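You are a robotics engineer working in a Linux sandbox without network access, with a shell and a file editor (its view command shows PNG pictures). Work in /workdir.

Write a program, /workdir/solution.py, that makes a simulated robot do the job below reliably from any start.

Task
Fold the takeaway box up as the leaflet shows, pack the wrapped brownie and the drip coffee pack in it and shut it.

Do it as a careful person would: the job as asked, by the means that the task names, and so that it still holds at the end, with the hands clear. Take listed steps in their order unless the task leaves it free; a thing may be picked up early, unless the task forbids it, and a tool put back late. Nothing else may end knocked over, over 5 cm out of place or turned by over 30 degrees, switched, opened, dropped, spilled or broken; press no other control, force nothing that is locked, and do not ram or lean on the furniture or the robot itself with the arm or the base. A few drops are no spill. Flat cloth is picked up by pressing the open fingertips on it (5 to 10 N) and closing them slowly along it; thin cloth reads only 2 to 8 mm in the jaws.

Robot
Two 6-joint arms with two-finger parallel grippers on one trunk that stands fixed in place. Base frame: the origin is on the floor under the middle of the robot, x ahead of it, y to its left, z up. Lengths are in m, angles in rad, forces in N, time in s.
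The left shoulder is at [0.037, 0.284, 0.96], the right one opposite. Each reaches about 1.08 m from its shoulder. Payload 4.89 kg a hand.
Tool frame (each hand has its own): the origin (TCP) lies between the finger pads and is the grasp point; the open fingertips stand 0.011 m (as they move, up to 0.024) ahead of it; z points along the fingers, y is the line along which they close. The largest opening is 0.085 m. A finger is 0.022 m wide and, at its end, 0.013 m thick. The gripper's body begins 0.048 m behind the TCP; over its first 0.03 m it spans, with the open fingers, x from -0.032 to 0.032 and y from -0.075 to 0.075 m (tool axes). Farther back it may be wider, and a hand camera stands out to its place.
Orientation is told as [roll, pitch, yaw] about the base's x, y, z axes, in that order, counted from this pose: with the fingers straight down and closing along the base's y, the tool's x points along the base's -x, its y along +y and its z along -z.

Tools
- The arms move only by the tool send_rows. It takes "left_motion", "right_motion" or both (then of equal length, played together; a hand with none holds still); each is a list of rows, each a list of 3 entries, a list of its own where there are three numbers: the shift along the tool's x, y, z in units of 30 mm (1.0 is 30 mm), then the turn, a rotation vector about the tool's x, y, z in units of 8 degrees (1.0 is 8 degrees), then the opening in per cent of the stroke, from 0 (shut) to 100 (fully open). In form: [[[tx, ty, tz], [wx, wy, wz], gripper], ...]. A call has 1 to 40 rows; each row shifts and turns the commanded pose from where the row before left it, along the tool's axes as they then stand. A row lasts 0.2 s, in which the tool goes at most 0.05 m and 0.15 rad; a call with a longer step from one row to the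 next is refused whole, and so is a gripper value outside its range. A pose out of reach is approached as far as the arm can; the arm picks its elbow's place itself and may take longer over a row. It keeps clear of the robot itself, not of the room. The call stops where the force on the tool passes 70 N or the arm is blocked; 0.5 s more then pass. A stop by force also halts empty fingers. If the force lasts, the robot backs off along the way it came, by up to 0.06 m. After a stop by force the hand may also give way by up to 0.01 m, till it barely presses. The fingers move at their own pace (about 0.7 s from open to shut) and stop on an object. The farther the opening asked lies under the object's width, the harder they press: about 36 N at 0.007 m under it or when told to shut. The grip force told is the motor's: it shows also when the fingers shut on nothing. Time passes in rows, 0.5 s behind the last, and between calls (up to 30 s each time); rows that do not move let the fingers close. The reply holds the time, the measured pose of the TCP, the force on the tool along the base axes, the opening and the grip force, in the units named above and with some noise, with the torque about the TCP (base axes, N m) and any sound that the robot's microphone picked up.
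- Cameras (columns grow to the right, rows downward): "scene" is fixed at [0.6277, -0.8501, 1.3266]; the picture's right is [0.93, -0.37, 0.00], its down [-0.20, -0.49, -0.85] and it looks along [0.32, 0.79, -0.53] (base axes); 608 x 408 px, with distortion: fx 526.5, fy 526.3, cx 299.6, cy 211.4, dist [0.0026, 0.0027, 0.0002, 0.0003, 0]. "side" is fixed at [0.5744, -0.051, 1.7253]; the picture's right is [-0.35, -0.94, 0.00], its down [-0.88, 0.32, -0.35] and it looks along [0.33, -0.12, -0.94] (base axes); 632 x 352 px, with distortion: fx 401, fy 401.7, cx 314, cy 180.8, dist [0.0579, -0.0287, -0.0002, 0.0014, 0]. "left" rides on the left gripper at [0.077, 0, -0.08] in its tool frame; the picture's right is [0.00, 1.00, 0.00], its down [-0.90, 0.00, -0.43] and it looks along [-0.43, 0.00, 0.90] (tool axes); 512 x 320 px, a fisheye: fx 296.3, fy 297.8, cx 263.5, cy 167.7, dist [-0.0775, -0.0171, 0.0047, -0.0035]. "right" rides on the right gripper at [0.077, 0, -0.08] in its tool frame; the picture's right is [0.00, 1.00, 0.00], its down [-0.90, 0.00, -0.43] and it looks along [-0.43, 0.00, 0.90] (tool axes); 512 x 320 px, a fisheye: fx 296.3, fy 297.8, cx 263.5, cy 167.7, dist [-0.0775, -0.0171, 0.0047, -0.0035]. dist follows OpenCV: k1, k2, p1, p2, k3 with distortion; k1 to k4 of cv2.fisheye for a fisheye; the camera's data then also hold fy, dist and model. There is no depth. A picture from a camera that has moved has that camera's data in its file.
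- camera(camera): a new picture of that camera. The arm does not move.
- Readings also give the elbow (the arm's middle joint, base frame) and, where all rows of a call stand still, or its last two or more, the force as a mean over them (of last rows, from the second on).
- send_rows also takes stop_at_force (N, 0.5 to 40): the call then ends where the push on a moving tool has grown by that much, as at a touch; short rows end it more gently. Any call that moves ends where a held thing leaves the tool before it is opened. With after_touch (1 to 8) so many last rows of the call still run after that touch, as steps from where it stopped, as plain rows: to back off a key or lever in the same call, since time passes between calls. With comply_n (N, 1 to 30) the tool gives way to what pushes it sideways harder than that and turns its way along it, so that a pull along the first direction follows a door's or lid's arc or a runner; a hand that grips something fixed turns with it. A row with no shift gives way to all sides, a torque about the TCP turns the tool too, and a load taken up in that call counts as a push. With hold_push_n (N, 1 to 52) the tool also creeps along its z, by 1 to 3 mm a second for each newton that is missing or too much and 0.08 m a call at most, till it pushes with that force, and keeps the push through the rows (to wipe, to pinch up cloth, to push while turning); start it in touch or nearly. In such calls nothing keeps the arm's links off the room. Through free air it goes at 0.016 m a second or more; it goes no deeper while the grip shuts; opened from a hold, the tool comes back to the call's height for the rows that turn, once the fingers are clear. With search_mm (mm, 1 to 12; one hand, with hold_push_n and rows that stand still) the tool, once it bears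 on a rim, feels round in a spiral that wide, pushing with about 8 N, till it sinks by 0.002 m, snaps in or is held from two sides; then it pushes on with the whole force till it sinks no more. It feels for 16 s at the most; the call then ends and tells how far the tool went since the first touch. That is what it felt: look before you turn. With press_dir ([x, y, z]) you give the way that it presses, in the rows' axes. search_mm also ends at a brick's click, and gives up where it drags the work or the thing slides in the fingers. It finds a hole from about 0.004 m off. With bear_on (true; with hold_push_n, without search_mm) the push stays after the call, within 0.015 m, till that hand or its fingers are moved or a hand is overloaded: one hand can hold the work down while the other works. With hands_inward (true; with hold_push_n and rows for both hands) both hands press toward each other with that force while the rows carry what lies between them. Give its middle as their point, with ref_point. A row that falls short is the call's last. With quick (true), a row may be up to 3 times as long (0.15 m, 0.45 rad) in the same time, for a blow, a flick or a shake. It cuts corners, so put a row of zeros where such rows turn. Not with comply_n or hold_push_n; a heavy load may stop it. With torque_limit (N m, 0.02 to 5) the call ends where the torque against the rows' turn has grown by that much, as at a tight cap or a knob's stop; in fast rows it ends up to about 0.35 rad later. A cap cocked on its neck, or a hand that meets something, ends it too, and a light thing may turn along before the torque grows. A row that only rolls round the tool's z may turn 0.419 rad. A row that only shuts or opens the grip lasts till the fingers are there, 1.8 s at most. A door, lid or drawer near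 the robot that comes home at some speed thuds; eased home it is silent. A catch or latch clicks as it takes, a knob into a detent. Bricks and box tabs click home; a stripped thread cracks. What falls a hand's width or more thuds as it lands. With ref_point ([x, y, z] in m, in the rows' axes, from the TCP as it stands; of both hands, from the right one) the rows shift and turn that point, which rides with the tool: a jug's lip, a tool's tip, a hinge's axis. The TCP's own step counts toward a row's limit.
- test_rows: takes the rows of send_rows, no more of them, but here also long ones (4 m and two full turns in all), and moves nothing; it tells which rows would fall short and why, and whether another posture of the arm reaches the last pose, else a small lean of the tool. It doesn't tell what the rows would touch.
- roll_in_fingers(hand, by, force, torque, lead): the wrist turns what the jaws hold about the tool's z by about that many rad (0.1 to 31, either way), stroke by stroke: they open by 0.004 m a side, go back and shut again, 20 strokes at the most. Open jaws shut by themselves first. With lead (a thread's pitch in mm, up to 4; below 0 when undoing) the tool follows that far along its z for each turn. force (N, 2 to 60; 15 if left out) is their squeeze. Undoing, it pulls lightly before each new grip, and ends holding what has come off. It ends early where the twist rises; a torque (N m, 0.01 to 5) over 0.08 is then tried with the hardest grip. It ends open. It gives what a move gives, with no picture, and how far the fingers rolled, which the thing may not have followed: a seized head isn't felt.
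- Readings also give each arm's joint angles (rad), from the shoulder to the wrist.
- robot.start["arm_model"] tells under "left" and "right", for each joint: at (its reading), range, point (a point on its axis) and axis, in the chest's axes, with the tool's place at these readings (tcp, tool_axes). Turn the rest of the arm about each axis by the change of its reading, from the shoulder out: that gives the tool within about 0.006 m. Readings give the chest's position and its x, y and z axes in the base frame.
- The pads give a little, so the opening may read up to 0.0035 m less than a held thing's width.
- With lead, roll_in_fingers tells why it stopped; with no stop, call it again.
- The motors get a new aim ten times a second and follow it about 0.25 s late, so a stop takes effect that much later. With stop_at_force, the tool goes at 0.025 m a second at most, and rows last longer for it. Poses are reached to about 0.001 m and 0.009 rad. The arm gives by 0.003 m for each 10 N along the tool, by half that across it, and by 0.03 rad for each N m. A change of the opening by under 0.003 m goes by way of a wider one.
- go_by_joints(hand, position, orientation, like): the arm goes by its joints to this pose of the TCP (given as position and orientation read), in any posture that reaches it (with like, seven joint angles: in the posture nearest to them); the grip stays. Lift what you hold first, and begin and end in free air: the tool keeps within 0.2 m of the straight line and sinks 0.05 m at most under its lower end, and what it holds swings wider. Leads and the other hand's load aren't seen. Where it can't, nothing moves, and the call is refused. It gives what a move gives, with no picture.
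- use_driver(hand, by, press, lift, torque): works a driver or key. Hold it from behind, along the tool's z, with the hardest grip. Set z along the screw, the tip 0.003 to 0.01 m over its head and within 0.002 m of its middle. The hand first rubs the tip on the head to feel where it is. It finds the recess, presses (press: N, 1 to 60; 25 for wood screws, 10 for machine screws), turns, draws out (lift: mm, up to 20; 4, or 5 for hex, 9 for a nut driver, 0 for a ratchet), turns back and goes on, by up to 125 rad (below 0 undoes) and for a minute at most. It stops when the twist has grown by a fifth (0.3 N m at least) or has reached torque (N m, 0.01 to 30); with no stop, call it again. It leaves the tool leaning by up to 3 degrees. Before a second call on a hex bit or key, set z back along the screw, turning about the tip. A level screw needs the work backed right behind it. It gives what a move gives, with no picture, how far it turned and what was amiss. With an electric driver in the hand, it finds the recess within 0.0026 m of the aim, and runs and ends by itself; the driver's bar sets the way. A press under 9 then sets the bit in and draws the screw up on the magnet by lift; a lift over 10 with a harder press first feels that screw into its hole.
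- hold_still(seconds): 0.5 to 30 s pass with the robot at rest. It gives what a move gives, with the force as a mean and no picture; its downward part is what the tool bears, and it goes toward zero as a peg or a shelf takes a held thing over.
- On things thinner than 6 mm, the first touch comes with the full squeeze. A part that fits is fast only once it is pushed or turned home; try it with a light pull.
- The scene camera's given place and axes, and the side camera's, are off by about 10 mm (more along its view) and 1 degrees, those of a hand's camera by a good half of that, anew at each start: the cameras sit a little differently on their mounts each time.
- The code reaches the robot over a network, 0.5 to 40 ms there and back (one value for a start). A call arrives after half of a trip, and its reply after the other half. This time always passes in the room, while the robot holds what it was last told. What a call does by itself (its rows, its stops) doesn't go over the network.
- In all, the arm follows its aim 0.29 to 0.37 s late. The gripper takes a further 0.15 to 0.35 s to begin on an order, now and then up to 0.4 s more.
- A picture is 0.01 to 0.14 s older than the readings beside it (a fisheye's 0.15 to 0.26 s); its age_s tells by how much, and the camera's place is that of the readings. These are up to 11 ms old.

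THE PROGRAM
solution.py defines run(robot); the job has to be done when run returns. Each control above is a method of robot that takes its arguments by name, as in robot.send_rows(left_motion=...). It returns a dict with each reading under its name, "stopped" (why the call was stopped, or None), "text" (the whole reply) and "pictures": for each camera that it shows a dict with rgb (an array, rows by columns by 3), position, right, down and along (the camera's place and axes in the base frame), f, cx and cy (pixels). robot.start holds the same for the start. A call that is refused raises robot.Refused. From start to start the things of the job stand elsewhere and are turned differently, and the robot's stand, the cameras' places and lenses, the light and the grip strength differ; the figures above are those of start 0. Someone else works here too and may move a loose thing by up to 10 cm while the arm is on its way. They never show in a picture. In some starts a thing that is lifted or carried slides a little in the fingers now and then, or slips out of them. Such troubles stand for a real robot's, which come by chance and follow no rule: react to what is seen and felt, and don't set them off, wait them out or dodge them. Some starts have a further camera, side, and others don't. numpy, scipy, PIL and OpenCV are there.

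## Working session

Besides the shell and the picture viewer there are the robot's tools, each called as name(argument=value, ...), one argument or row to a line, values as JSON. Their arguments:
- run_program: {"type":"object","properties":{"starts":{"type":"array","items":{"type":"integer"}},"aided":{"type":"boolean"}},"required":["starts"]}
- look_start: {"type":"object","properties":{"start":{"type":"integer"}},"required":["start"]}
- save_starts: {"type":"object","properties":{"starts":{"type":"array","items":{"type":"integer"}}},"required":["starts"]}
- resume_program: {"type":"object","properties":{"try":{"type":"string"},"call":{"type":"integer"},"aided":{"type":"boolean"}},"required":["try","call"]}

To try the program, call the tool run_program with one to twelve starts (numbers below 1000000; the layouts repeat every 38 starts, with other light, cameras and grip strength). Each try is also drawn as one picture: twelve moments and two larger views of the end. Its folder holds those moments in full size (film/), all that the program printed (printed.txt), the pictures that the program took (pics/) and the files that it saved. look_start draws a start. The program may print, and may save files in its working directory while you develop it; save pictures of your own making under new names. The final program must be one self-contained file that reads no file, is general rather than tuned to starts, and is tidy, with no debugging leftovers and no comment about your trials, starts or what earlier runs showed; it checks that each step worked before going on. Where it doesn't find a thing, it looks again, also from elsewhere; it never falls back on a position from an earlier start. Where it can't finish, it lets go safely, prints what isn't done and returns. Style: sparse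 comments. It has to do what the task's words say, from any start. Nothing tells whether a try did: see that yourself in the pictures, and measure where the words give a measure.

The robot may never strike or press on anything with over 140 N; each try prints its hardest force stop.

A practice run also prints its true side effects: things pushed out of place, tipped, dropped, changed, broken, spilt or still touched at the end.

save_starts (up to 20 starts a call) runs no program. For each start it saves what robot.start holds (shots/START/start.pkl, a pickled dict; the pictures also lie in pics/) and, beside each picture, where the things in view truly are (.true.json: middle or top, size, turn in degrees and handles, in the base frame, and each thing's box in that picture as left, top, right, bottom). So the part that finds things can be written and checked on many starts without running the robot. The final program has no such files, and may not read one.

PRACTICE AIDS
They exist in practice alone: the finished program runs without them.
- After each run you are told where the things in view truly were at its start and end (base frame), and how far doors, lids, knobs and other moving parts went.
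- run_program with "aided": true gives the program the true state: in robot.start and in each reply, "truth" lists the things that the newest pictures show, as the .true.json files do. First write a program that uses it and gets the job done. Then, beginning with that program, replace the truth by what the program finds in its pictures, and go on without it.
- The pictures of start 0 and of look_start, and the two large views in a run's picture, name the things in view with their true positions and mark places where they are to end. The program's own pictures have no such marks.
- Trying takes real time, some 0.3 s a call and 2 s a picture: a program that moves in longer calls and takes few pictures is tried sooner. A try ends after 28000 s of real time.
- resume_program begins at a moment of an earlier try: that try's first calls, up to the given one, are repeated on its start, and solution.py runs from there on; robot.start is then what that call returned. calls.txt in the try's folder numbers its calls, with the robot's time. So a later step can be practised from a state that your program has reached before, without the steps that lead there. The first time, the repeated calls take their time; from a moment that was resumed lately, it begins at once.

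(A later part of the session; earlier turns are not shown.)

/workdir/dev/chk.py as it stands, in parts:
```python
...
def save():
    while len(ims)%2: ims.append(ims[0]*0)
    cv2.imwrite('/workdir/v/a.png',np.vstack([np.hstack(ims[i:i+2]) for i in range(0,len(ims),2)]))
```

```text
truly, at the start (base frame, m): takeaway box middle [0.743, 0.062, 0.749], turned -89.0 degrees; wrapped brownie middle [0.857, 0.238, 0.756], turned -18.0 degrees; takeaway box inside top [0.747, 0.062, 0.751], turned -89.0 degrees; drip coffee pack middle [0.94, -0.194, 0.756], turned -95.0 degrees; takeaway box left front ear middle [0.67, 0.165, 0.749], turned to -0.0 degrees (shut 90.0, open 0.0); takeaway box left inner wall middle [0.741, 0.243, 0.749], turned to -0.0 degrees (shut 90.0, open 0.0); takeaway box left wall top middle [0.741, 0.212, 0.749], turned to -0.0 degrees (shut 90.0, open 0.0); takeaway box left outer wall middle [0.741, 0.179, 0.749], turned to 0.0 degrees (shut 90.0, open 0.0); takeaway box front wall middle [0.67, 0.061, 0.749], turned to 0.0 degrees (shut 90.0, open 0.0); takeaway box left back ear middle [0.813, 0.166, 0.749], turned to 0.0 degrees (shut 90.0, open 0.0)
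truly, at the end (base frame, m): takeaway box middle [0.696, -0.02, 0.749], turned -87.0 degrees; wrapped brownie middle [0.696, -0.017, 0.775], turned -87.0 degrees; takeaway box inside top [0.7, -0.02, 0.751], turned -87.0 degrees; drip coffee pack middle [0.696, -0.028, 0.759], turned -87.0 degrees; takeaway box left wall top middle [0.691, 0.065, 0.808], turned to 85.0 degrees (shut 90.0, open 0.0); takeaway box right wall top middle [0.701, -0.105, 0.808], turned to 84.3 degrees (shut 90.0, open 0.0); takeaway box right front ear middle [0.676, -0.106, 0.777], turned to 89.3 degrees (shut 90.0, open 0.0); takeaway box left front ear middle [0.666, 0.063, 0.777], turned to 89.4 degrees (shut 90.0, open 0.0); takeaway box left outer wall middle [0.691, 0.068, 0.779], turned to 89.5 degrees (shut 90.0, open 0.0); takeaway box right outer wall middle [0.701, -0.108, 0.779], turned to 89.5 degrees (shut 90.0, open 0.0); takeaway box left inner wall middle [0.691, 0.061, 0.78], turned to 94.2 degrees (shut 90.0, open 0.0); takeaway box right inner wall middle [0.701, -0.101, 0.78], turned to 94.9 degrees (shut 90.0, open 0.0); takeaway box left lid wing middle [0.694, 0.056, 0.785], turned to 92.2 degrees (shut 90.0, open 0.0); takeaway box right lid wing middle [0.702, -0.096, 0.785], turned to 92.5 degrees (shut 90.0, open 0.0); takeaway box left back ear middle [0.716, 0.066, 0.776], turned to 89.3 degrees (shut 90.0, open 0.0); takeaway box right back ear middle [0.726, -0.104, 0.776], turned to 89.3 degrees (shut 90.0, open 0.0)
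truly, parts that move: takeaway box left front ear turns from 90 (shut) to 0 (open) degrees: -0 at the start, -71.9 to 153.3 on the way, 89.4 at the end; takeaway box left inner wall turns from 90 (shut) to 0 (open) degrees: -0 at the start, -0.1 to 108.2 on the way, 94.2 at the end; takeaway box left wall top turns from 90 (shut) to 0 (open) degrees: -0 at the start, -0.1 to 98.7 on the way, 85 at the end; takeaway box left outer wall turns from 90 (shut) to 0 (open) degrees: 0 at the start, -0.1 to 90.5 on the way, 89.5 at the end; takeaway box front wall turns from 90 (shut) to 0 (open) degrees: 0 at the start, 0 to 159 on the way, 89.1 at the end; takeaway box left back ear turns from 90 (shut) to 0 (open) degrees: 0 at the start, -76.6 to 151.3 on the way, 89.3 at the end; takeaway box right inner wall turns from 90 (shut) to 0 (open) degrees: -0 at the start, -0 to 109.2 on the way, 94.9 at the end; takeaway box right wall top turns from 90 (shut) to 0 (open) degrees: -0 at the start, -0 to 98.5 on the way, 84.3 at the end
The box is folded, packed and shut.

start 618: the program ran to its end; ended at 885 s after 454 calls; force stops 0; side effects: none; picture: runs/087_start618/film.png
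truly, at the start (base frame, m): takeaway box middle [0.77, -0.066, 0.749], turned -72.0 degrees; wrapped brownie middle [0.806, 0.243, 0.756], turned -91.0 degrees; takeaway box inside top [0.774, -0.065, 0.751], turned -72.0 degrees; drip coffee pack middle [0.942, -0.233, 0.756], turned 12.0 degrees; takeaway box right front ear middle [0.734, -0.187, 0.749], turned to -0.0 degrees (shut 90.0, open 0.0); takeaway box front wall middle [0.701, -0.088, 0.749], turned to 0.0 degrees (shut 90.0, open 0.0); takeaway box left inner wall middle [0.715, 0.107, 0.749], turned to -0.0 degrees (shut 90.0, open 0.0); takeaway box left front ear middle [0.67, 0.011, 0.749], turned to -0.0 degrees (shut 90.0, open 0.0); takeaway box left wall top middle [0.724, 0.077, 0.749], turned to -0.0 degrees (shut 90.0, open 0.0); takeaway box left outer wall middle [0.734, 0.046, 0.749], turned to 0.0 degrees (shut 90.0, open 0.0); takeaway box right outer wall middle [0.806, -0.178, 0.749], turned to 0.0 degrees (shut 90.0, open 0.0); takeaway box right wall top middle [0.816, -0.209, 0.749], turned to -0.0 degrees (shut 90.0, open 0.0); takeaway box right inner wall middle [0.825, -0.239, 0.749], turned to -0.0 degrees (shut 90.0, open 0.0); takeaway box left back ear middle [0.806, 0.055, 0.749], turned to 0.0 degrees (shut 90.0, open 0.0); takeaway box right back ear middle [0.87, -0.143, 0.749], turned to 0.0 degrees (shut 90.0, open 0.0); takeaway box back wall middle [0.84, -0.044, 0.749], turned to -0.0 degrees (shut 90.0, open 0.0)
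truly, at the end (base frame, m): takeaway box middle [0.687, -0.052, 0.749], turned -93.0 degrees; wrapped brownie middle [0.685, -0.051, 0.775], turned -94.0 degrees; takeaway box inside top [0.691, -0.053, 0.751], turned -93.0 degrees; drip coffee pack middle [0.685, -0.061, 0.759], turned 88.0 degrees; takeaway box left wall top middle [0.691, 0.033, 0.808], turned to 84.3 degrees (shut 90.0, open 0.0); takeaway box right wall top middle [0.682, -0.138, 0.808], turned to 84.4 degrees (shut 90.0, open 0.0); takeaway box left front ear middle [0.666, 0.034, 0.777], turned to 89.4 degrees (shut 90.0, open 0.0); takeaway box right front ear middle [0.657, -0.136, 0.777], turned to 89.3 degrees (shut 90.0, open 0.0); takeaway box left outer wall middle [0.692, 0.036, 0.779], turned to 89.5 degrees (shut 90.0, open 0.0); takeaway box right outer wall middle [0.682, -0.141, 0.779], turned to 89.5 degrees (shut 90.0, open 0.0); takeaway box left inner wall middle [0.691, 0.029, 0.78], turned to 95.0 degrees (shut 90.0, open 0.0); takeaway box right inner wall middle [0.682, -0.134, 0.78], turned to 94.8 degrees (shut 90.0, open 0.0); takeaway box left lid wing middle [0.693, 0.024, 0.785], turned to 92.1 degrees (shut 90.0, open 0.0); takeaway box right lid wing middle [0.684, -0.129, 0.785], turned to 90.7 degrees (shut 90.0, open 0.0); takeaway box right back ear middle [0.707, -0.139, 0.776], turned to 89.3 degrees (shut 90.0, open 0.0); takeaway box left back ear middle [0.716, 0.031, 0.776], turned to 89.3 degrees (shut 90.0, open 0.0)
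truly, parts that move: takeaway box right front ear turns from 90 (shut) to 0 (open) degrees: -0 at the start, -65.6 to 155.4 on the way, 89.3 at the end; takeaway box front wall turns from 90 (shut) to 0 (open) degrees: 0 at the start, -0.1 to 158.1 on the way, 89.1 at the end; takeaway box left inner wall turns from 90 (shut) to 0 (open) degrees: -0 at the start, -0.4 to 110.1 on the way, 95 at the end; takeaway box left front ear turns from 90 (shut) to 0 (open) degrees: -0 at the start, -68.9 to 153.2 on the way, 89.4 at the end; takeaway box left wall top turns from 90 (shut) to 0 (open) degrees: -0 at the start, -0.2 to 99.2 on the way, 84.3 at the end; takeaway box left outer wall turns from 90 (shut) to 0 (open) degrees: 0 at the start, -0.1 to 90.5 on the way, 89.5 at the end; takeaway box right outer wall turns from 90 (shut) to 0 (open) degrees: 0 at the start, 0 to 90.5 on the way, 89.5 at the end; takeaway box right wall top turns from 90 (shut) to 0 (open) degrees: -0 at the start, -0 to 98.2 on the way, 84.4 at the end
The box is folded, packed and shut.

start 657: the program ran to its end; ended at 923 s after 451 calls; force stops 0; side effects: none; picture: runs/087_start657/film.png
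truly, at the start (base frame, m): takeaway box middle [0.75, -0.09, 0.749], turned -90.0 degrees; wrapped brownie middle [0.939, 0.178, 0.756], turned -28.0 degrees; takeaway box inside top [0.754, -0.09, 0.751], turned -90.0 degrees; drip coffee pack middle [0.948, -0.281, 0.756], turned 161.0 degrees; takeaway box right inner wall middle [0.75, -0.271, 0.749], turned to -0.0 degrees (shut 90.0, open 0.0); takeaway box right wall top middle [0.75, -0.24, 0.749], turned to -0.0 degrees (shut 90.0, open 0.0); takeaway box right outer wall middle [0.75, -0.208, 0.749], turned to 0.0 degrees (shut 90.0, open 0.0); takeaway box right front ear middle [0.679, -0.194, 0.749], turned to -0.0 degrees (shut 90.0, open 0.0); takeaway box left inner wall middle [0.75, 0.091, 0.749], turned to -0.0 degrees (shut 90.0, open 0.0); takeaway box left wall top middle [0.75, 0.06, 0.749], turned to -0.0 degrees (shut 90.0, open 0.0); takeaway box left front ear middle [0.679, 0.014, 0.749], turned to -0.0 degrees (shut 90.0, open 0.0); takeaway box right back ear middle [0.821, -0.194, 0.749], turned to 0.0 degrees (shut 90.0, open 0.0); takeaway box left outer wall middle [0.75, 0.028, 0.749], turned to 0.0 degrees (shut 90.0, open 0.0); takeaway box right lid wing middle [0.894, -0.188, 0.749], turned to 0.0 degrees (shut 90.0, open 0.0); takeaway box front wall middle [0.677, -0.09, 0.749], turned to 0.0 degrees (shut 90.0, open 0.0); takeaway box left back ear middle [0.821, 0.014, 0.749], turned to 0.0 degrees (shut 90.0, open 0.0)
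truly, at the end (base frame, m): takeaway box middle [0.696, -0.093, 0.749], turned -87.0 degrees; wrapped brownie middle [0.695, -0.087, 0.775], turned -88.0 degrees; takeaway box inside top [0.7, -0.093, 0.751], turned -87.0 degrees; drip coffee pack middle [0.696, -0.101, 0.759], turned -88.0 degrees; takeaway box left wall top middle [0.692, -0.008, 0.808], turned to 83.1 degrees (shut 90.0, open 0.0); takeaway box right wall top middle [0.7, -0.178, 0.808], turned to 84.0 degrees (shut 90.0, open 0.0); takeaway box left front ear middle [0.667, -0.009, 0.777], turned to 89.5 degrees (shut 90.0, open 0.0); takeaway box right front ear middle [0.675, -0.179, 0.777], turned to 89.3 degrees (shut 90.0, open 0.0); takeaway box left outer wall middle [0.692, -0.004, 0.779], turned to 89.6 degrees (shut 90.0, open 0.0); takeaway box right outer wall middle [0.7, -0.181, 0.779], turned to 89.5 degrees (shut 90.0, open 0.0); takeaway box left inner wall middle [0.693, -0.012, 0.78], turned to 96.1 degrees (shut 90.0, open 0.0); takeaway box left lid wing middle [0.695, -0.017, 0.785], turned to 92.0 degrees (shut 90.0, open 0.0); takeaway box right inner wall middle [0.7, -0.174, 0.78], turned to 95.3 degrees (shut 90.0, open 0.0); takeaway box right lid wing middle [0.702, -0.168, 0.785], turned to 95.1 degrees (shut 90.0, open 0.0); takeaway box left back ear middle [0.717, -0.007, 0.776], turned to 89.3 degrees (shut 90.0, open 0.0); takeaway box right back ear middle [0.725, -0.177, 0.776], turned to 89.3 degrees (shut 90.0, open 0.0)
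truly, parts that move: takeaway box right inner wall turns from 90 (shut) to 0 (open) degrees: -0 at the start, -0.1 to 106.7 on the way, 95.3 at the end; takeaway box right wall top turns from 90 (shut) to 0 (open) degrees: -0 at the start, -0.1 to 98.6 on the way, 84 at the end; takeaway box right outer wall turns from 90 (shut) to 0 (open) degrees: 0 at the start, -0.1 to 90.5 on the way, 89.5 at the end; takeaway box right front ear turns from 90 (shut) to 0 (open) degrees: -0 at the start, -67.8 to 153.7 on the way, 89.3 at the end; takeaway box left inner wall turns from 90 (shut) to 0 (open) degrees: -0 at the start, -0 to 107 on the way, 96.1 at the end; takeaway box left wall top turns from 90 (shut) to 0 (open) degrees: -0 at the start, -0 to 98.8 on the way, 83.1 at the end; takeaway box left front ear turns from 90 (shut) to 0 (open) degrees: -0 at the start, -72.4 to 154.8 on the way, 89.5 at the end; takeaway box right back ear turns from 90 (shut) to 0 (open) degrees: 0 at the start, -75.5 to 150.8 on the way, 89.3 at the end
The box is folded, packed and shut.

start 698: the program ran to its end; ended at 875 s after 441 calls; force stops 0; side effects: none; picture: runs/087_start698/film.png
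truly, at the start (base frame, m): takeaway box middle [0.737, 0.058, 0.749], turned -90.0 degrees; wrapped brownie middle [0.815, 0.349, 0.756], turned 152.0 degrees; takeaway box inside top [0.741, 0.058, 0.751], turned -90.0 degrees; drip coffee pack middle [0.889, -0.171, 0.756], turned 144.0 degrees; takeaway box left inner wall middle [0.738, 0.24, 0.749], turned to -0.0 degrees (shut 90.0, open 0.0); takeaway box left wall top middle [0.738, 0.208, 0.749], turned to -0.0 degrees (shut 90.0, open 0.0); takeaway box left outer wall middle [0.738, 0.176, 0.749], turned to 0.0 degrees (shut 90.0, open 0.0); takeaway box left front ear middle [0.667, 0.163, 0.749], turned to -0.0 degrees (shut 90.0, open 0.0); takeaway box left back ear middle [0.809, 0.162, 0.749], turned to 0.0 degrees (shut 90.0, open 0.0); takeaway box left lid wing middle [0.882, 0.155, 0.749], turned to 0.0 degrees (shut 90.0, open 0.0); takeaway box right inner wall middle [0.736, -0.123, 0.749], turned to -0.0 degrees (shut 90.0, open 0.0); takeaway box right front ear middle [0.665, -0.045, 0.749], turned to -0.0 degrees (shut 90.0, open 0.0); takeaway box right wall top middle [0.736, -0.091, 0.749], turned to -0.0 degrees (shut 90.0, open 0.0); takeaway box right outer wall middle [0.737, -0.059, 0.749], turned to 0.0 degrees (shut 90.0, open 0.0); takeaway box front wall middle [0.665, 0.059, 0.749], turned to 0.0 degrees (shut 90.0, open 0.0); takeaway box back wall middle [0.811, 0.058, 0.749], turned to -0.0 degrees (shut 90.0, open 0.0)
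truly, at the end (base frame, m): takeaway box middle [0.696, 0.056, 0.749], turned -86.0 degrees; wrapped brownie middle [0.697, 0.059, 0.775], turned 93.0 degrees; takeaway box inside top [0.7, 0.057, 0.751], turned -86.0 degrees; drip coffee pack middle [0.697, 0.053, 0.759], turned -87.0 degrees; takeaway box left wall top middle [0.691, 0.142, 0.808], turned to 84.1 degrees (shut 90.0, open 0.0); takeaway box right wall top middle [0.702, -0.029, 0.808], turned to 84.1 degrees (shut 90.0, open 0.0); takeaway box left front ear middle [0.666, 0.14, 0.777], turned to 89.3 degrees (shut 90.0, open 0.0); takeaway box left outer wall middle [0.691, 0.145, 0.779], turned to 89.5 degrees (shut 90.0, open 0.0); takeaway box right front ear middle [0.677, -0.03, 0.777], turned to 89.3 degrees (shut 90.0, open 0.0); takeaway box left inner wall middle [0.691, 0.138, 0.78], turned to 95.1 degrees (shut 90.0, open 0.0); takeaway box right outer wall middle [0.702, -0.032, 0.779], turned to 89.5 degrees (shut 90.0, open 0.0); takeaway box left lid wing middle [0.695, 0.133, 0.785], turned to 91.9 degrees (shut 90.0, open 0.0); takeaway box right inner wall middle [0.702, -0.025, 0.78], turned to 95.2 degrees (shut 90.0, open 0.0); takeaway box left back ear middle [0.716, 0.143, 0.777], turned to 89.3 degrees (shut 90.0, open 0.0); takeaway box right lid wing middle [0.704, -0.019, 0.785], turned to 91.9 degrees (shut 90.0, open 0.0); takeaway box right back ear middle [0.727, -0.027, 0.777], turned to 89.3 degrees (shut 90.0, open 0.0)
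truly, parts that move: takeaway box left inner wall turns from 90 (shut) to 0 (open) degrees: -0 at the start, -0 to 105 on the way, 95.1 at the end; takeaway box left wall top turns from 90 (shut) to 0 (open) degrees: -0 at the start, -0 to 99.5 on the way, 84.1 at the end; takeaway box left outer wall turns from 90 (shut) to 0 (open) degrees: 0 at the start, -0.1 to 90.5 on the way, 89.5 at the end; takeaway box left front ear turns from 90 (shut) to 0 (open) degrees: -0 at the start, -71.3 to 152.9 on the way, 89.3 at the end; takeaway box left back ear turns from 90 (shut) to 0 (open) degrees: 0 at the start, -77.8 to 153.3 on the way, 89.3 at the end; takeaway box left lid wing turns from 90 (shut) to 0 (open) degrees: 0 at the start, 0 to 155.1 on the way, 91.9 at the end; takeaway box right inner wall turns from 90 (shut) to 0 (open) degrees: -0 at the start, -0.1 to 108.7 on the way, 95.2 at the end; takeaway box right front ear turns from 90 (shut) to 0 (open) degrees: -0 at the start, -67.2 to 153.1 on the way, 89.3 at the end
The box is folded, packed and shut.

start 737: the program ran to its end; ended at 948 s after 482 calls; force stops 0; side effects: none; picture: runs/087_start737/film.png
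truly, at the start (base frame, m): takeaway box middle [0.75, 0.01, 0.749], turned -90.0 degrees; wrapped brownie middle [0.909, 0.29, 0.756], turned -110.0 degrees; takeaway box inside top [0.754, 0.01, 0.751], turned -90.0 degrees; drip coffee pack middle [0.838, -0.266, 0.756], turned 121.0 degrees; takeaway box right inner wall middle [0.75, -0.171, 0.749], turned to -0.0 degrees (shut 90.0, open 0.0); takeaway box right front ear middle [0.679, -0.094, 0.749], turned to -0.0 degrees (shut 90.0, open 0.0); takeaway box right wall top middle [0.75, -0.14, 0.749], turned to -0.0 degrees (shut 90.0, open 0.0); takeaway box right outer wall middle [0.75, -0.108, 0.749], turned to 0.0 degrees (shut 90.0, open 0.0); takeaway box front wall middle [0.677, 0.01, 0.749], turned to 0.0 degrees (shut 90.0, open 0.0); takeaway box right back ear middle [0.821, -0.094, 0.749], turned to 0.0 degrees (shut 90.0, open 0.0); takeaway box right lid wing middle [0.894, -0.088, 0.749], turned to 0.0 degrees (shut 90.0, open 0.0); takeaway box back wall middle [0.823, 0.01, 0.749], turned to -0.0 degrees (shut 90.0, open 0.0); box board middle [0.835, 0.01, 0.744], turned -90.0 degrees; takeaway box left front ear middle [0.679, 0.114, 0.749], turned to -0.0 degrees (shut 90.0, open 0.0)
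truly, at the end (base frame, m): takeaway box middle [0.694, 0.028, 0.749], turned -86.0 degrees; wrapped brownie middle [0.693, 0.036, 0.775], turned 94.0 degrees; takeaway box inside top [0.698, 0.028, 0.751], turned -86.0 degrees; drip coffee pack middle [0.694, 0.021, 0.759], turned -86.0 degrees; takeaway box left wall top middle [0.688, 0.113, 0.808], turned to 83.6 degrees (shut 90.0, open 0.0); takeaway box right wall top middle [0.7, -0.057, 0.808], turned to 82.9 degrees (shut 90.0, open 0.0); takeaway box left front ear middle [0.663, 0.111, 0.777], turned to 89.4 degrees (shut 90.0, open 0.0); takeaway box left outer wall middle [0.688, 0.116, 0.779], turned to 89.5 degrees (shut 90.0, open 0.0); takeaway box right front ear middle [0.675, -0.059, 0.777], turned to 89.3 degrees (shut 90.0, open 0.0); takeaway box left inner wall middle [0.689, 0.109, 0.78], turned to 95.7 degrees (shut 90.0, open 0.0); takeaway box left lid wing middle [0.691, 0.104, 0.786], turned to 91.0 degrees (shut 90.0, open 0.0); takeaway box right outer wall middle [0.701, -0.061, 0.779], turned to 89.6 degrees (shut 90.0, open 0.0); takeaway box right inner wall middle [0.7, -0.054, 0.78], turned to 96.3 degrees (shut 90.0, open 0.0); takeaway box left back ear middle [0.713, 0.114, 0.777], turned to 89.3 degrees (shut 90.0, open 0.0); takeaway box right lid wing middle [0.702, -0.048, 0.786], turned to 92.7 degrees (shut 90.0, open 0.0); takeaway box right back ear middle [0.725, -0.056, 0.777], turned to 89.3 degrees (shut 90.0, open 0.0)
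truly, parts that move: takeaway box right inner wall turns from 90 (shut) to 0 (open) degrees: -0 at the start, -0.2 to 108.5 on the way, 96.3 at the end; takeaway box right front ear turns from 90 (shut) to 0 (open) degrees: -0 at the start, -67.7 to 154 on the way, 89.3 at the end; takeaway box right wall top turns from 90 (shut) to 0 (open) degrees: -0 at the start, -0.2 to 98.7 on the way, 82.9 at the end; takeaway box right outer wall turns from 90 (shut) to 0 (open) degrees: 0 at the start, -0.1 to 90.5 on the way, 89.6 at the end; takeaway box front wall turns from 90 (shut) to 0 (open) degrees: 0 at the start, 0 to 159.1 on the way, 89.9 at the end; takeaway box right back ear turns from 90 (shut) to 0 (open) degrees: 0 at the start, -78.4 to 152.9 on the way, 89.3 at the end; takeaway box right lid wing turns from 90 (shut) to 0 (open) degrees: 0 at the start, 0 to 156.3 on the way, 92.7 at the end; takeaway box back wall turns from 90 (shut) to 0 (open) degrees: -0 at the start, -0.1 to 161 on the way, 90.5 at the end
While trying to pack the brownie: the load slipped out of the fingers
The box is folded, packed and shut.

start 776: the program ran to its end; ended at 977 s after 491 calls; force stops 0; side effects: none; picture: runs/087_start776/film.png
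truly, at the start (base frame, m): takeaway box middle [0.8, 0.01, 0.749], turned -90.0 degrees; wrapped brownie middle [1.013, 0.208, 0.756], turned -128.0 degrees; takeaway box inside top [0.804, 0.01, 0.751], turned -90.0 degrees; drip coffee pack middle [0.921, -0.247, 0.756], turned 37.0 degrees; takeaway box left front ear middle [0.729, 0.114, 0.749], turned to -0.0 degrees (shut 90.0, open 0.0); takeaway box left inner wall middle [0.8, 0.191, 0.749], turned to -0.0 degrees (shut 90.0, open 0.0); takeaway box left wall top middle [0.8, 0.16, 0.749], turned to -0.0 degrees (shut 90.0, open 0.0); takeaway box left outer wall middle [0.8, 0.128, 0.749], turned to 0.0 degrees (shut 90.0, open 0.0); takeaway box front wall middle [0.727, 0.01, 0.749], turned to 0.0 degrees (shut 90.0, open 0.0); takeaway box right front ear middle [0.729, -0.094, 0.749], turned to -0.0 degrees (shut 90.0, open 0.0); takeaway box right inner wall middle [0.8, -0.171, 0.749], turned to -0.0 degrees (shut 90.0, open 0.0); takeaway box left back ear middle [0.871, 0.114, 0.749], turned to 0.0 degrees (shut 90.0, open 0.0); takeaway box right wall top middle [0.8, -0.14, 0.749], turned to -0.0 degrees (shut 90.0, open 0.0); takeaway box right outer wall middle [0.8, -0.108, 0.749], turned to 0.0 degrees (shut 90.0, open 0.0); takeaway box back wall middle [0.873, 0.01, 0.749], turned to -0.0 degrees (shut 90.0, open 0.0); takeaway box left lid wing middle [0.944, 0.108, 0.749], turned to 0.0 degrees (shut 90.0, open 0.0)
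truly, at the end (base frame, m): takeaway box middle [0.746, 0.009, 0.749], turned -92.0 degrees; wrapped brownie middle [0.745, 0.014, 0.775], turned 88.0 degrees; takeaway box inside top [0.75, 0.009, 0.751], turned -92.0 degrees; drip coffee pack middle [0.744, 0.002, 0.759], turned 88.0 degrees; takeaway box right wall top middle [0.743, -0.076, 0.808], turned to 86.1 degrees (shut 90.0, open 0.0); takeaway box left wall top middle [0.749, 0.094, 0.808], turned to 84.1 degrees (shut 90.0, open 0.0); takeaway box right front ear middle [0.718, -0.075, 0.777], turned to 89.3 degrees (shut 90.0, open 0.0); takeaway box left front ear middle [0.724, 0.095, 0.777], turned to 89.3 degrees (shut 90.0, open 0.0); takeaway box right outer wall middle [0.742, -0.08, 0.779], turned to 89.5 degrees (shut 90.0, open 0.0); takeaway box left outer wall middle [0.749, 0.097, 0.779], turned to 89.5 degrees (shut 90.0, open 0.0); takeaway box right inner wall middle [0.743, -0.073, 0.78], turned to 93.1 degrees (shut 90.0, open 0.0); takeaway box right lid wing middle [0.746, -0.067, 0.785], turned to 92.1 degrees (shut 90.0, open 0.0); takeaway box left inner wall middle [0.749, 0.09, 0.78], turned to 95.2 degrees (shut 90.0, open 0.0); takeaway box left lid wing middle [0.752, 0.085, 0.785], turned to 90.9 degrees (shut 90.0, open 0.0); takeaway box right back ear middle [0.768, -0.077, 0.777], turned to 89.3 degrees (shut 90.0, open 0.0); takeaway box left back ear middle [0.774, 0.093, 0.777], turned to 89.3 degrees (shut 90.0, open 0.0)
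truly, parts that move: takeaway box left front ear turns from 90 (shut) to 0 (open) degrees: -0 at the start, -68.7 to 154.5 on the way, 89.3 at the end; takeaway box left inner wall turns from 90 (shut) to 0 (open) degrees: -0 at the start, -0 to 107.6 on the way, 95.2 at the end; takeaway box left wall top turns from 90 (shut) to 0 (open) degrees: -0 at the start, -0.1 to 97.9 on the way, 84.1 at the end; takeaway box left outer wall turns from 90 (shut) to 0 (open) degrees: 0 at the start, -0.1 to 90.5 on the way, 89.5 at the end; takeaway box front wall turns from 90 (shut) to 0 (open) degrees: 0 at the start, 0 to 158 on the way, 90.6 at the end; takeaway box right front ear turns from 90 (shut) to 0 (open) degrees: -0 at the start, -66.2 to 152.8 on the way, 89.3 at the end; takeaway box right inner wall turns from 90 (shut) to 0 (open) degrees: -0 at the start, -0.1 to 107.6 on the way, 93.1 at the end; takeaway box left back ear turns from 90 (shut) to 0 (open) degrees: 0 at the start, -72 to 150.9 on the way, 89.3 at the end
The box is folded, packed and shut.

start 816: the program ran to its end; ended at 866 s after 439 calls; force stops 0; side effects: none; picture: runs/087_start816/film.png
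truly, at the start (base frame, m): takeaway box middle [0.744, 0.049, 0.749], turned -90.0 degrees; wrapped brownie middle [0.884, 0.277, 0.756], turned 175.0 degrees; takeaway box inside top [0.748, 0.049, 0.751], turned -90.0 degrees; drip coffee pack middle [0.928, -0.188, 0.756], turned 155.0 degrees; takeaway box left inner wall middle [0.744, 0.231, 0.749], turned to -0.0 degrees (shut 90.0, open 0.0); takeaway box left wall top middle [0.744, 0.199, 0.749], turned to -0.0 degrees (shut 90.0, open 0.0); takeaway box left front ear middle [0.672, 0.153, 0.749], turned to -0.0 degrees (shut 90.0, open 0.0); takeaway box left outer wall middle [0.744, 0.167, 0.749], turned to 0.0 degrees (shut 90.0, open 0.0); takeaway box left back ear middle [0.815, 0.153, 0.749], turned to 0.0 degrees (shut 90.0, open 0.0); takeaway box front wall middle [0.671, 0.049, 0.749], turned to 0.0 degrees (shut 90.0, open 0.0)
truly, at the end (base frame, m): takeaway box middle [0.698, 0.03, 0.749], turned -87.0 degrees; wrapped brownie middle [0.698, 0.031, 0.775], turned 94.0 degrees; takeaway box inside top [0.702, 0.03, 0.751], turned -87.0 degrees; drip coffee pack middle [0.699, 0.019, 0.759], turned -86.0 degrees; takeaway box left wall top middle [0.693, 0.115, 0.808], turned to 84.7 degrees (shut 90.0, open 0.0); takeaway box right wall top middle [0.703, -0.056, 0.808], turned to 82.6 degrees (shut 90.0, open 0.0); takeaway box left front ear middle [0.668, 0.113, 0.777], turned to 89.3 degrees (shut 90.0, open 0.0); takeaway box right front ear middle [0.678, -0.057, 0.777], turned to 89.3 degrees (shut 90.0, open 0.0); takeaway box left outer wall middle [0.693, 0.118, 0.779], turned to 89.5 degrees (shut 90.0, open 0.0); takeaway box left inner wall middle [0.693, 0.111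, 0.78], turned to 94.5 degrees (shut 90.0, open 0.0); takeaway box right outer wall middle [0.703, -0.059, 0.779], turned to 89.6 degrees (shut 90.0, open 0.0); takeaway box left lid wing middle [0.696, 0.105, 0.785], turned to 94.1 degrees (shut 90.0, open 0.0); takeaway box right inner wall middle [0.703, -0.052, 0.78], turned to 96.6 degrees (shut 90.0, open 0.0); takeaway box right lid wing middle [0.705, -0.046, 0.785], turned to 93.4 degrees (shut 90.0, open 0.0); takeaway box left back ear middle [0.718, 0.116, 0.777], turned to 89.3 degrees (shut 90.0, open 0.0); takeaway box right back ear middle [0.728, -0.054, 0.777], turned to 89.3 degrees (shut 90.0, open 0.0)
truly, parts that move: takeaway box left inner wall turns from 90 (shut) to 0 (open) degrees: -0 at the start, -0 to 104.9 on the way, 94.5 at the end; takeaway box left wall top turns from 90 (shut) to 0 (open) degrees: -0 at the start, -0 to 99.2 on the way, 84.7 at the end; takeaway box left front ear turns from 90 (shut) to 0 (open) degrees: -0 at the start, -70.9 to 154.3 on the way, 89.3 at the end; takeaway box left outer wall turns from 90 (shut) to 0 (open) degrees: 0 at the start, -0.1 to 90.5 on the way, 89.5 at the end; takeaway box left back ear turns from 90 (shut) to 0 (open) degrees: 0 at the start, -76 to 151.3 on the way, 89.3 at the end; takeaway box front wall turns from 90 (shut) to 0 (open) degrees: 0 at the start, -0.1 to 158.7 on the way, 90.7 at the end; takeaway box right inner wall turns from 90 (shut) to 0 (open) degrees: -0 at the start, -0 to 109.6 on the way, 96.6 at the end; takeaway box right wall top turns from 90 (shut) to 0 (open) degrees: -0 at the start, -0 to 99.1 on the way, 82.6 at the end
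The box is folded, packed and shut.
```

```bash
cd /workdir && python3 - <<'E'
import glob
from PIL import Image, ImageDraw
ds=sorted(glob.glob('runs/087_*'))
W,H=512,320
im=Image.new('RGB',(W*3,H*4))
for i,d in enumerate(ds):
    p=sorted(glob.glob(d+'/pics/*.png'))[-1]
    a=Image.open(p).convert('RGB').resize((W,H)); ImageDraw.Draw(a).text((4,4),d[-8:],fill=(255,255,0))
    im.paste(a,(i%3*W,i//3*H))
im.save('/tmp/ends087.png')
E
head -5 runs/087_start737/calls.txt | cut -c1-250; grep -n -i "left the\|leaves\|slip\|thud\|held" runs/087_start737/calls.txt runs/086_start232/calls.txt | cut -c1-300 | head; grep -c -i click runs/087_*/calls.txt; cat src/g_packs.py
```

```text
1 15.0 s send_rows
2 15.0 s camera
3 15.2 s camera
4 18.2 s send_rows
5 18.3 s camera
runs/087_start382/calls.txt:0
runs/087_start421/calls.txt:0
runs/087_start461/calls.txt:0
runs/087_start500/calls.txt:0
runs/087_start540/calls.txt:0
runs/087_start579/calls.txt:0
runs/087_start618/calls.txt:0
runs/087_start657/calls.txt:0
runs/087_start698/calls.txt:0
runs/087_start737/calls.txt:0
runs/087_start776/calls.txt:0
runs/087_start816/calls.txt:0
def on_board(job, name):
    """A pack's middle and the direction of its length, in the box's frame."""
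    item, arms = job.items[name], job.arms
    return arms.axes.T @ (placing(item)[1] - arms.origin), item['yaw'] - job.box['yaw']


def pack_corners(name, middle, yaw):
    return middle + item_shape({'x': 0, 'y': 0, 'z': 0, 'yaw': yaw, 'size': SIZES[name]})[0][:4]


def nearer_hand(job, name):
    return LEFT if (placing(job.items[name])[1] - job.arms.origin) @ heading(job.table['yaw'] + 90) > 0 else RIGHT


def item_grip(name, middle, along):
    """The hand leans back along the pack, so that the pack's far end hangs low under an upright hand."""
    tilt = GRIP_TILTS[name]
    R = frame(along * sin(tilt) - Z * cos(tilt), np.cross(Z, along))
    return tip_at(middle + 3 * along, R, 47).at_height(2).opened(75)


def item_place(s, z, gap):
    return tip_at((0, 0, z), lean(spin=-90 * s), 47).opened(gap)


def best_grip(job, s, name, middle, yaw):
    shoulder = job.arms.axes.T @ (SHOULDER * (1, s, 1) - job.arms.origin)
    grips = [item_grip(name, middle, along) for along in (heading(yaw), -heading(yaw)) if along @ unit(middle - shoulder) > -0.3]
    return min(grips, key=lambda grip: job.strain(s, grip.shift(z=45)) + np.linalg.norm(grip.p - shoulder) / 500)


def best_shove(job, s, name, fault):
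    """The start and end of a push along the board after which fault(middle, yaw) is least."""
    (middle, yaw), (axes, origin), options = on_board(job, name), placing(job.table), []
    yaw_of_table = job.table['yaw'] - job.box['yaw']
    for bearing, distance in product(range(0, 360, 20), (30, 55, 80, 110)):
        push = heading(bearing + yaw_of_table)
        goal = middle + distance * push
        depth, across, _ = ((job.arms.origin + pack_corners(name, goal, yaw) @ job.arms.axes.T - origin) @ axes).T
        cost = fault(goal, yaw) + distance / 100 + max(30 - depth.min(), depth.max() - 415, np.abs(across).max() - 365, 0) / 5
        rear = ((pack_corners(name, middle, yaw) - middle) @ push).min()
        for tilt in (0, 20, 40):
            R = turn(Z, wrap(bearing, 180) + yaw_of_table) @ lean(-tilt)
            start = tip_at(middle + (rear - 21 - tilt / 4) * push, R, 30).at_height(5)
            end = start.shift(*(distance + 10) * push)
            nearness = max(190 - abs(start.p[1]), 0) / 10 * (start.p[0] < 200)
            options.append((cost + nearness + tilt / 100 + job.strain(s, start.shift(z=45)) + job.strain(s, end), start, end))
    return min(options, key=lambda option: option[0])[1:]


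def shove(job, s, name, fault):
    arms = job.arms
    job.clear_hands()
    job.seek(s, name)
    start, end = best_shove(job, s, name, fault)
    job.park(-s, start, end)
    arms.arrive(s, start.shift(z=100), start.shift(z=24))
    if not arms.touch(s, 5):
        arms.go(s, end, step=5, stop_at_force=6)
    arms.go(s, arms.aim(s).shift(*6 * unit(start.p - end.p)), arms.aim(s).shift(z=100))
    job.seek(s, name)


def take(job, s, name):
    """Closes the fingers no farther than it takes to hold the pack, for the brownie dents."""
    arms, grip = job.arms, best_grip(job, s, name, *on_board(job, name))
    arms.go(s, grip.shift(z=25))
    if arms.go(s, grip, step=5, stop_at_force=4) or arms.pose(s).height() < 6:
        for gap in job.gaps[name] - np.arange(3):
            arms.grip(s, gap, 7)
            if arms.loaded(s):
                job.gaps[name] = gap - 1
                del job.items[name]
                return s
    raise Failed(f'the {name} was missed')


def pick(job, name):
    """Returns the hand that has the pack."""
    def stayed():
        return np.linalg.norm(placing(job.items[name])[1] - before) < 12

    arms, confirmed = job.arms, False
    for _ in range(6):
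        s = nearer_hand(job, name)
        before, grip = placing(job.items[name])[1], best_grip(job, s, name, *on_board(job, name))
        if job.strain(s, grip.shift(z=25)) > 1:
            shove(job, s, name, lambda middle, yaw: 3 * job.strain(s, best_grip(job, s, name, middle, yaw).shift(z=45)))
            continue
        job.park(-s, grip, item_place(s, 130, 0))
        arms.arrive(s, *[grip.shift(z=100)] * int(np.linalg.norm(arms.aim(s).p - grip.p) > 90), grip.shift(z=40), wait=1)
        if not (job.spot(name, [job.picture(HAND[s])], before, 160) or confirmed):
            arms.go(s, grip.shift(z=100))
            confirmed = job.seek(s, name) and stayed()
        elif stayed():
            return take(job, s, name)
    raise Failed(f'the {name} could not be picked up')


def packed(job, s, name):
    """Whether the pack's colour shows on the box's floor."""
    arms = job.arms
    arms.go(s, item_place(s, 143, 30), wait=2)
    picture = job.picture(HAND[s])
    job.look(s)
    job.park(s)
    floor = arms.origin + vec(*product(range(-36, 37, 2), range(-70, 71, 2), [25])) @ arms.axes.T
    hue = sample(picture.green / picture.red, picture.project(floor)[None])
    return np.mean(hue > 1.15 if name == 'coffee' else hue < 0.88 * min(np.median(hue), 1)) > 0.05


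def pack(job, name):
    arms = job.arms
    if name not in job.items and packed(job, RIGHT, name):
        return
    first = nearer_hand(job, name) if name in job.items else LEFT
    if not (job.seek(first, name) or job.seek(-first, name)):
        raise Failed(f'the {name} was not found')
    s = pick(job, name)
    held, arms.carrying = arms.aim(s), s
    beside, over = item_place(s, 60, held.gap).shift(-28, 185 * s), item_place(s, CARRY_HEIGHTS[name], held.gap)
    half_way = Pose((held.p + beside.p) / 2, lean(), held.gap).at_height(55)
    path = [held.shift(z=35), half_way, beside, over.shift(-28, 155 * s), over.shift(u=-28), over]
    arms.arrive(s, *path, step=25)
    if not arms.go(s, item_place(s, 38, held.gap), step=4, stop_at_force=2.5) and arms.pose(s).height() > 70:
        arms.go(s, *reversed(path), step=25)
        raise Failed(f'the {name} did not go into the box')
    arms.carrying = None
    arms.grip(s, SIZES[name][1] + 4, 5)
    arms.go(s, arms.aim(s).shift(z=6), step=6)
    arms.grip(s, 30)
    if not packed(job, s, name):
        raise Failed(f'the {name} is not in the box')
```

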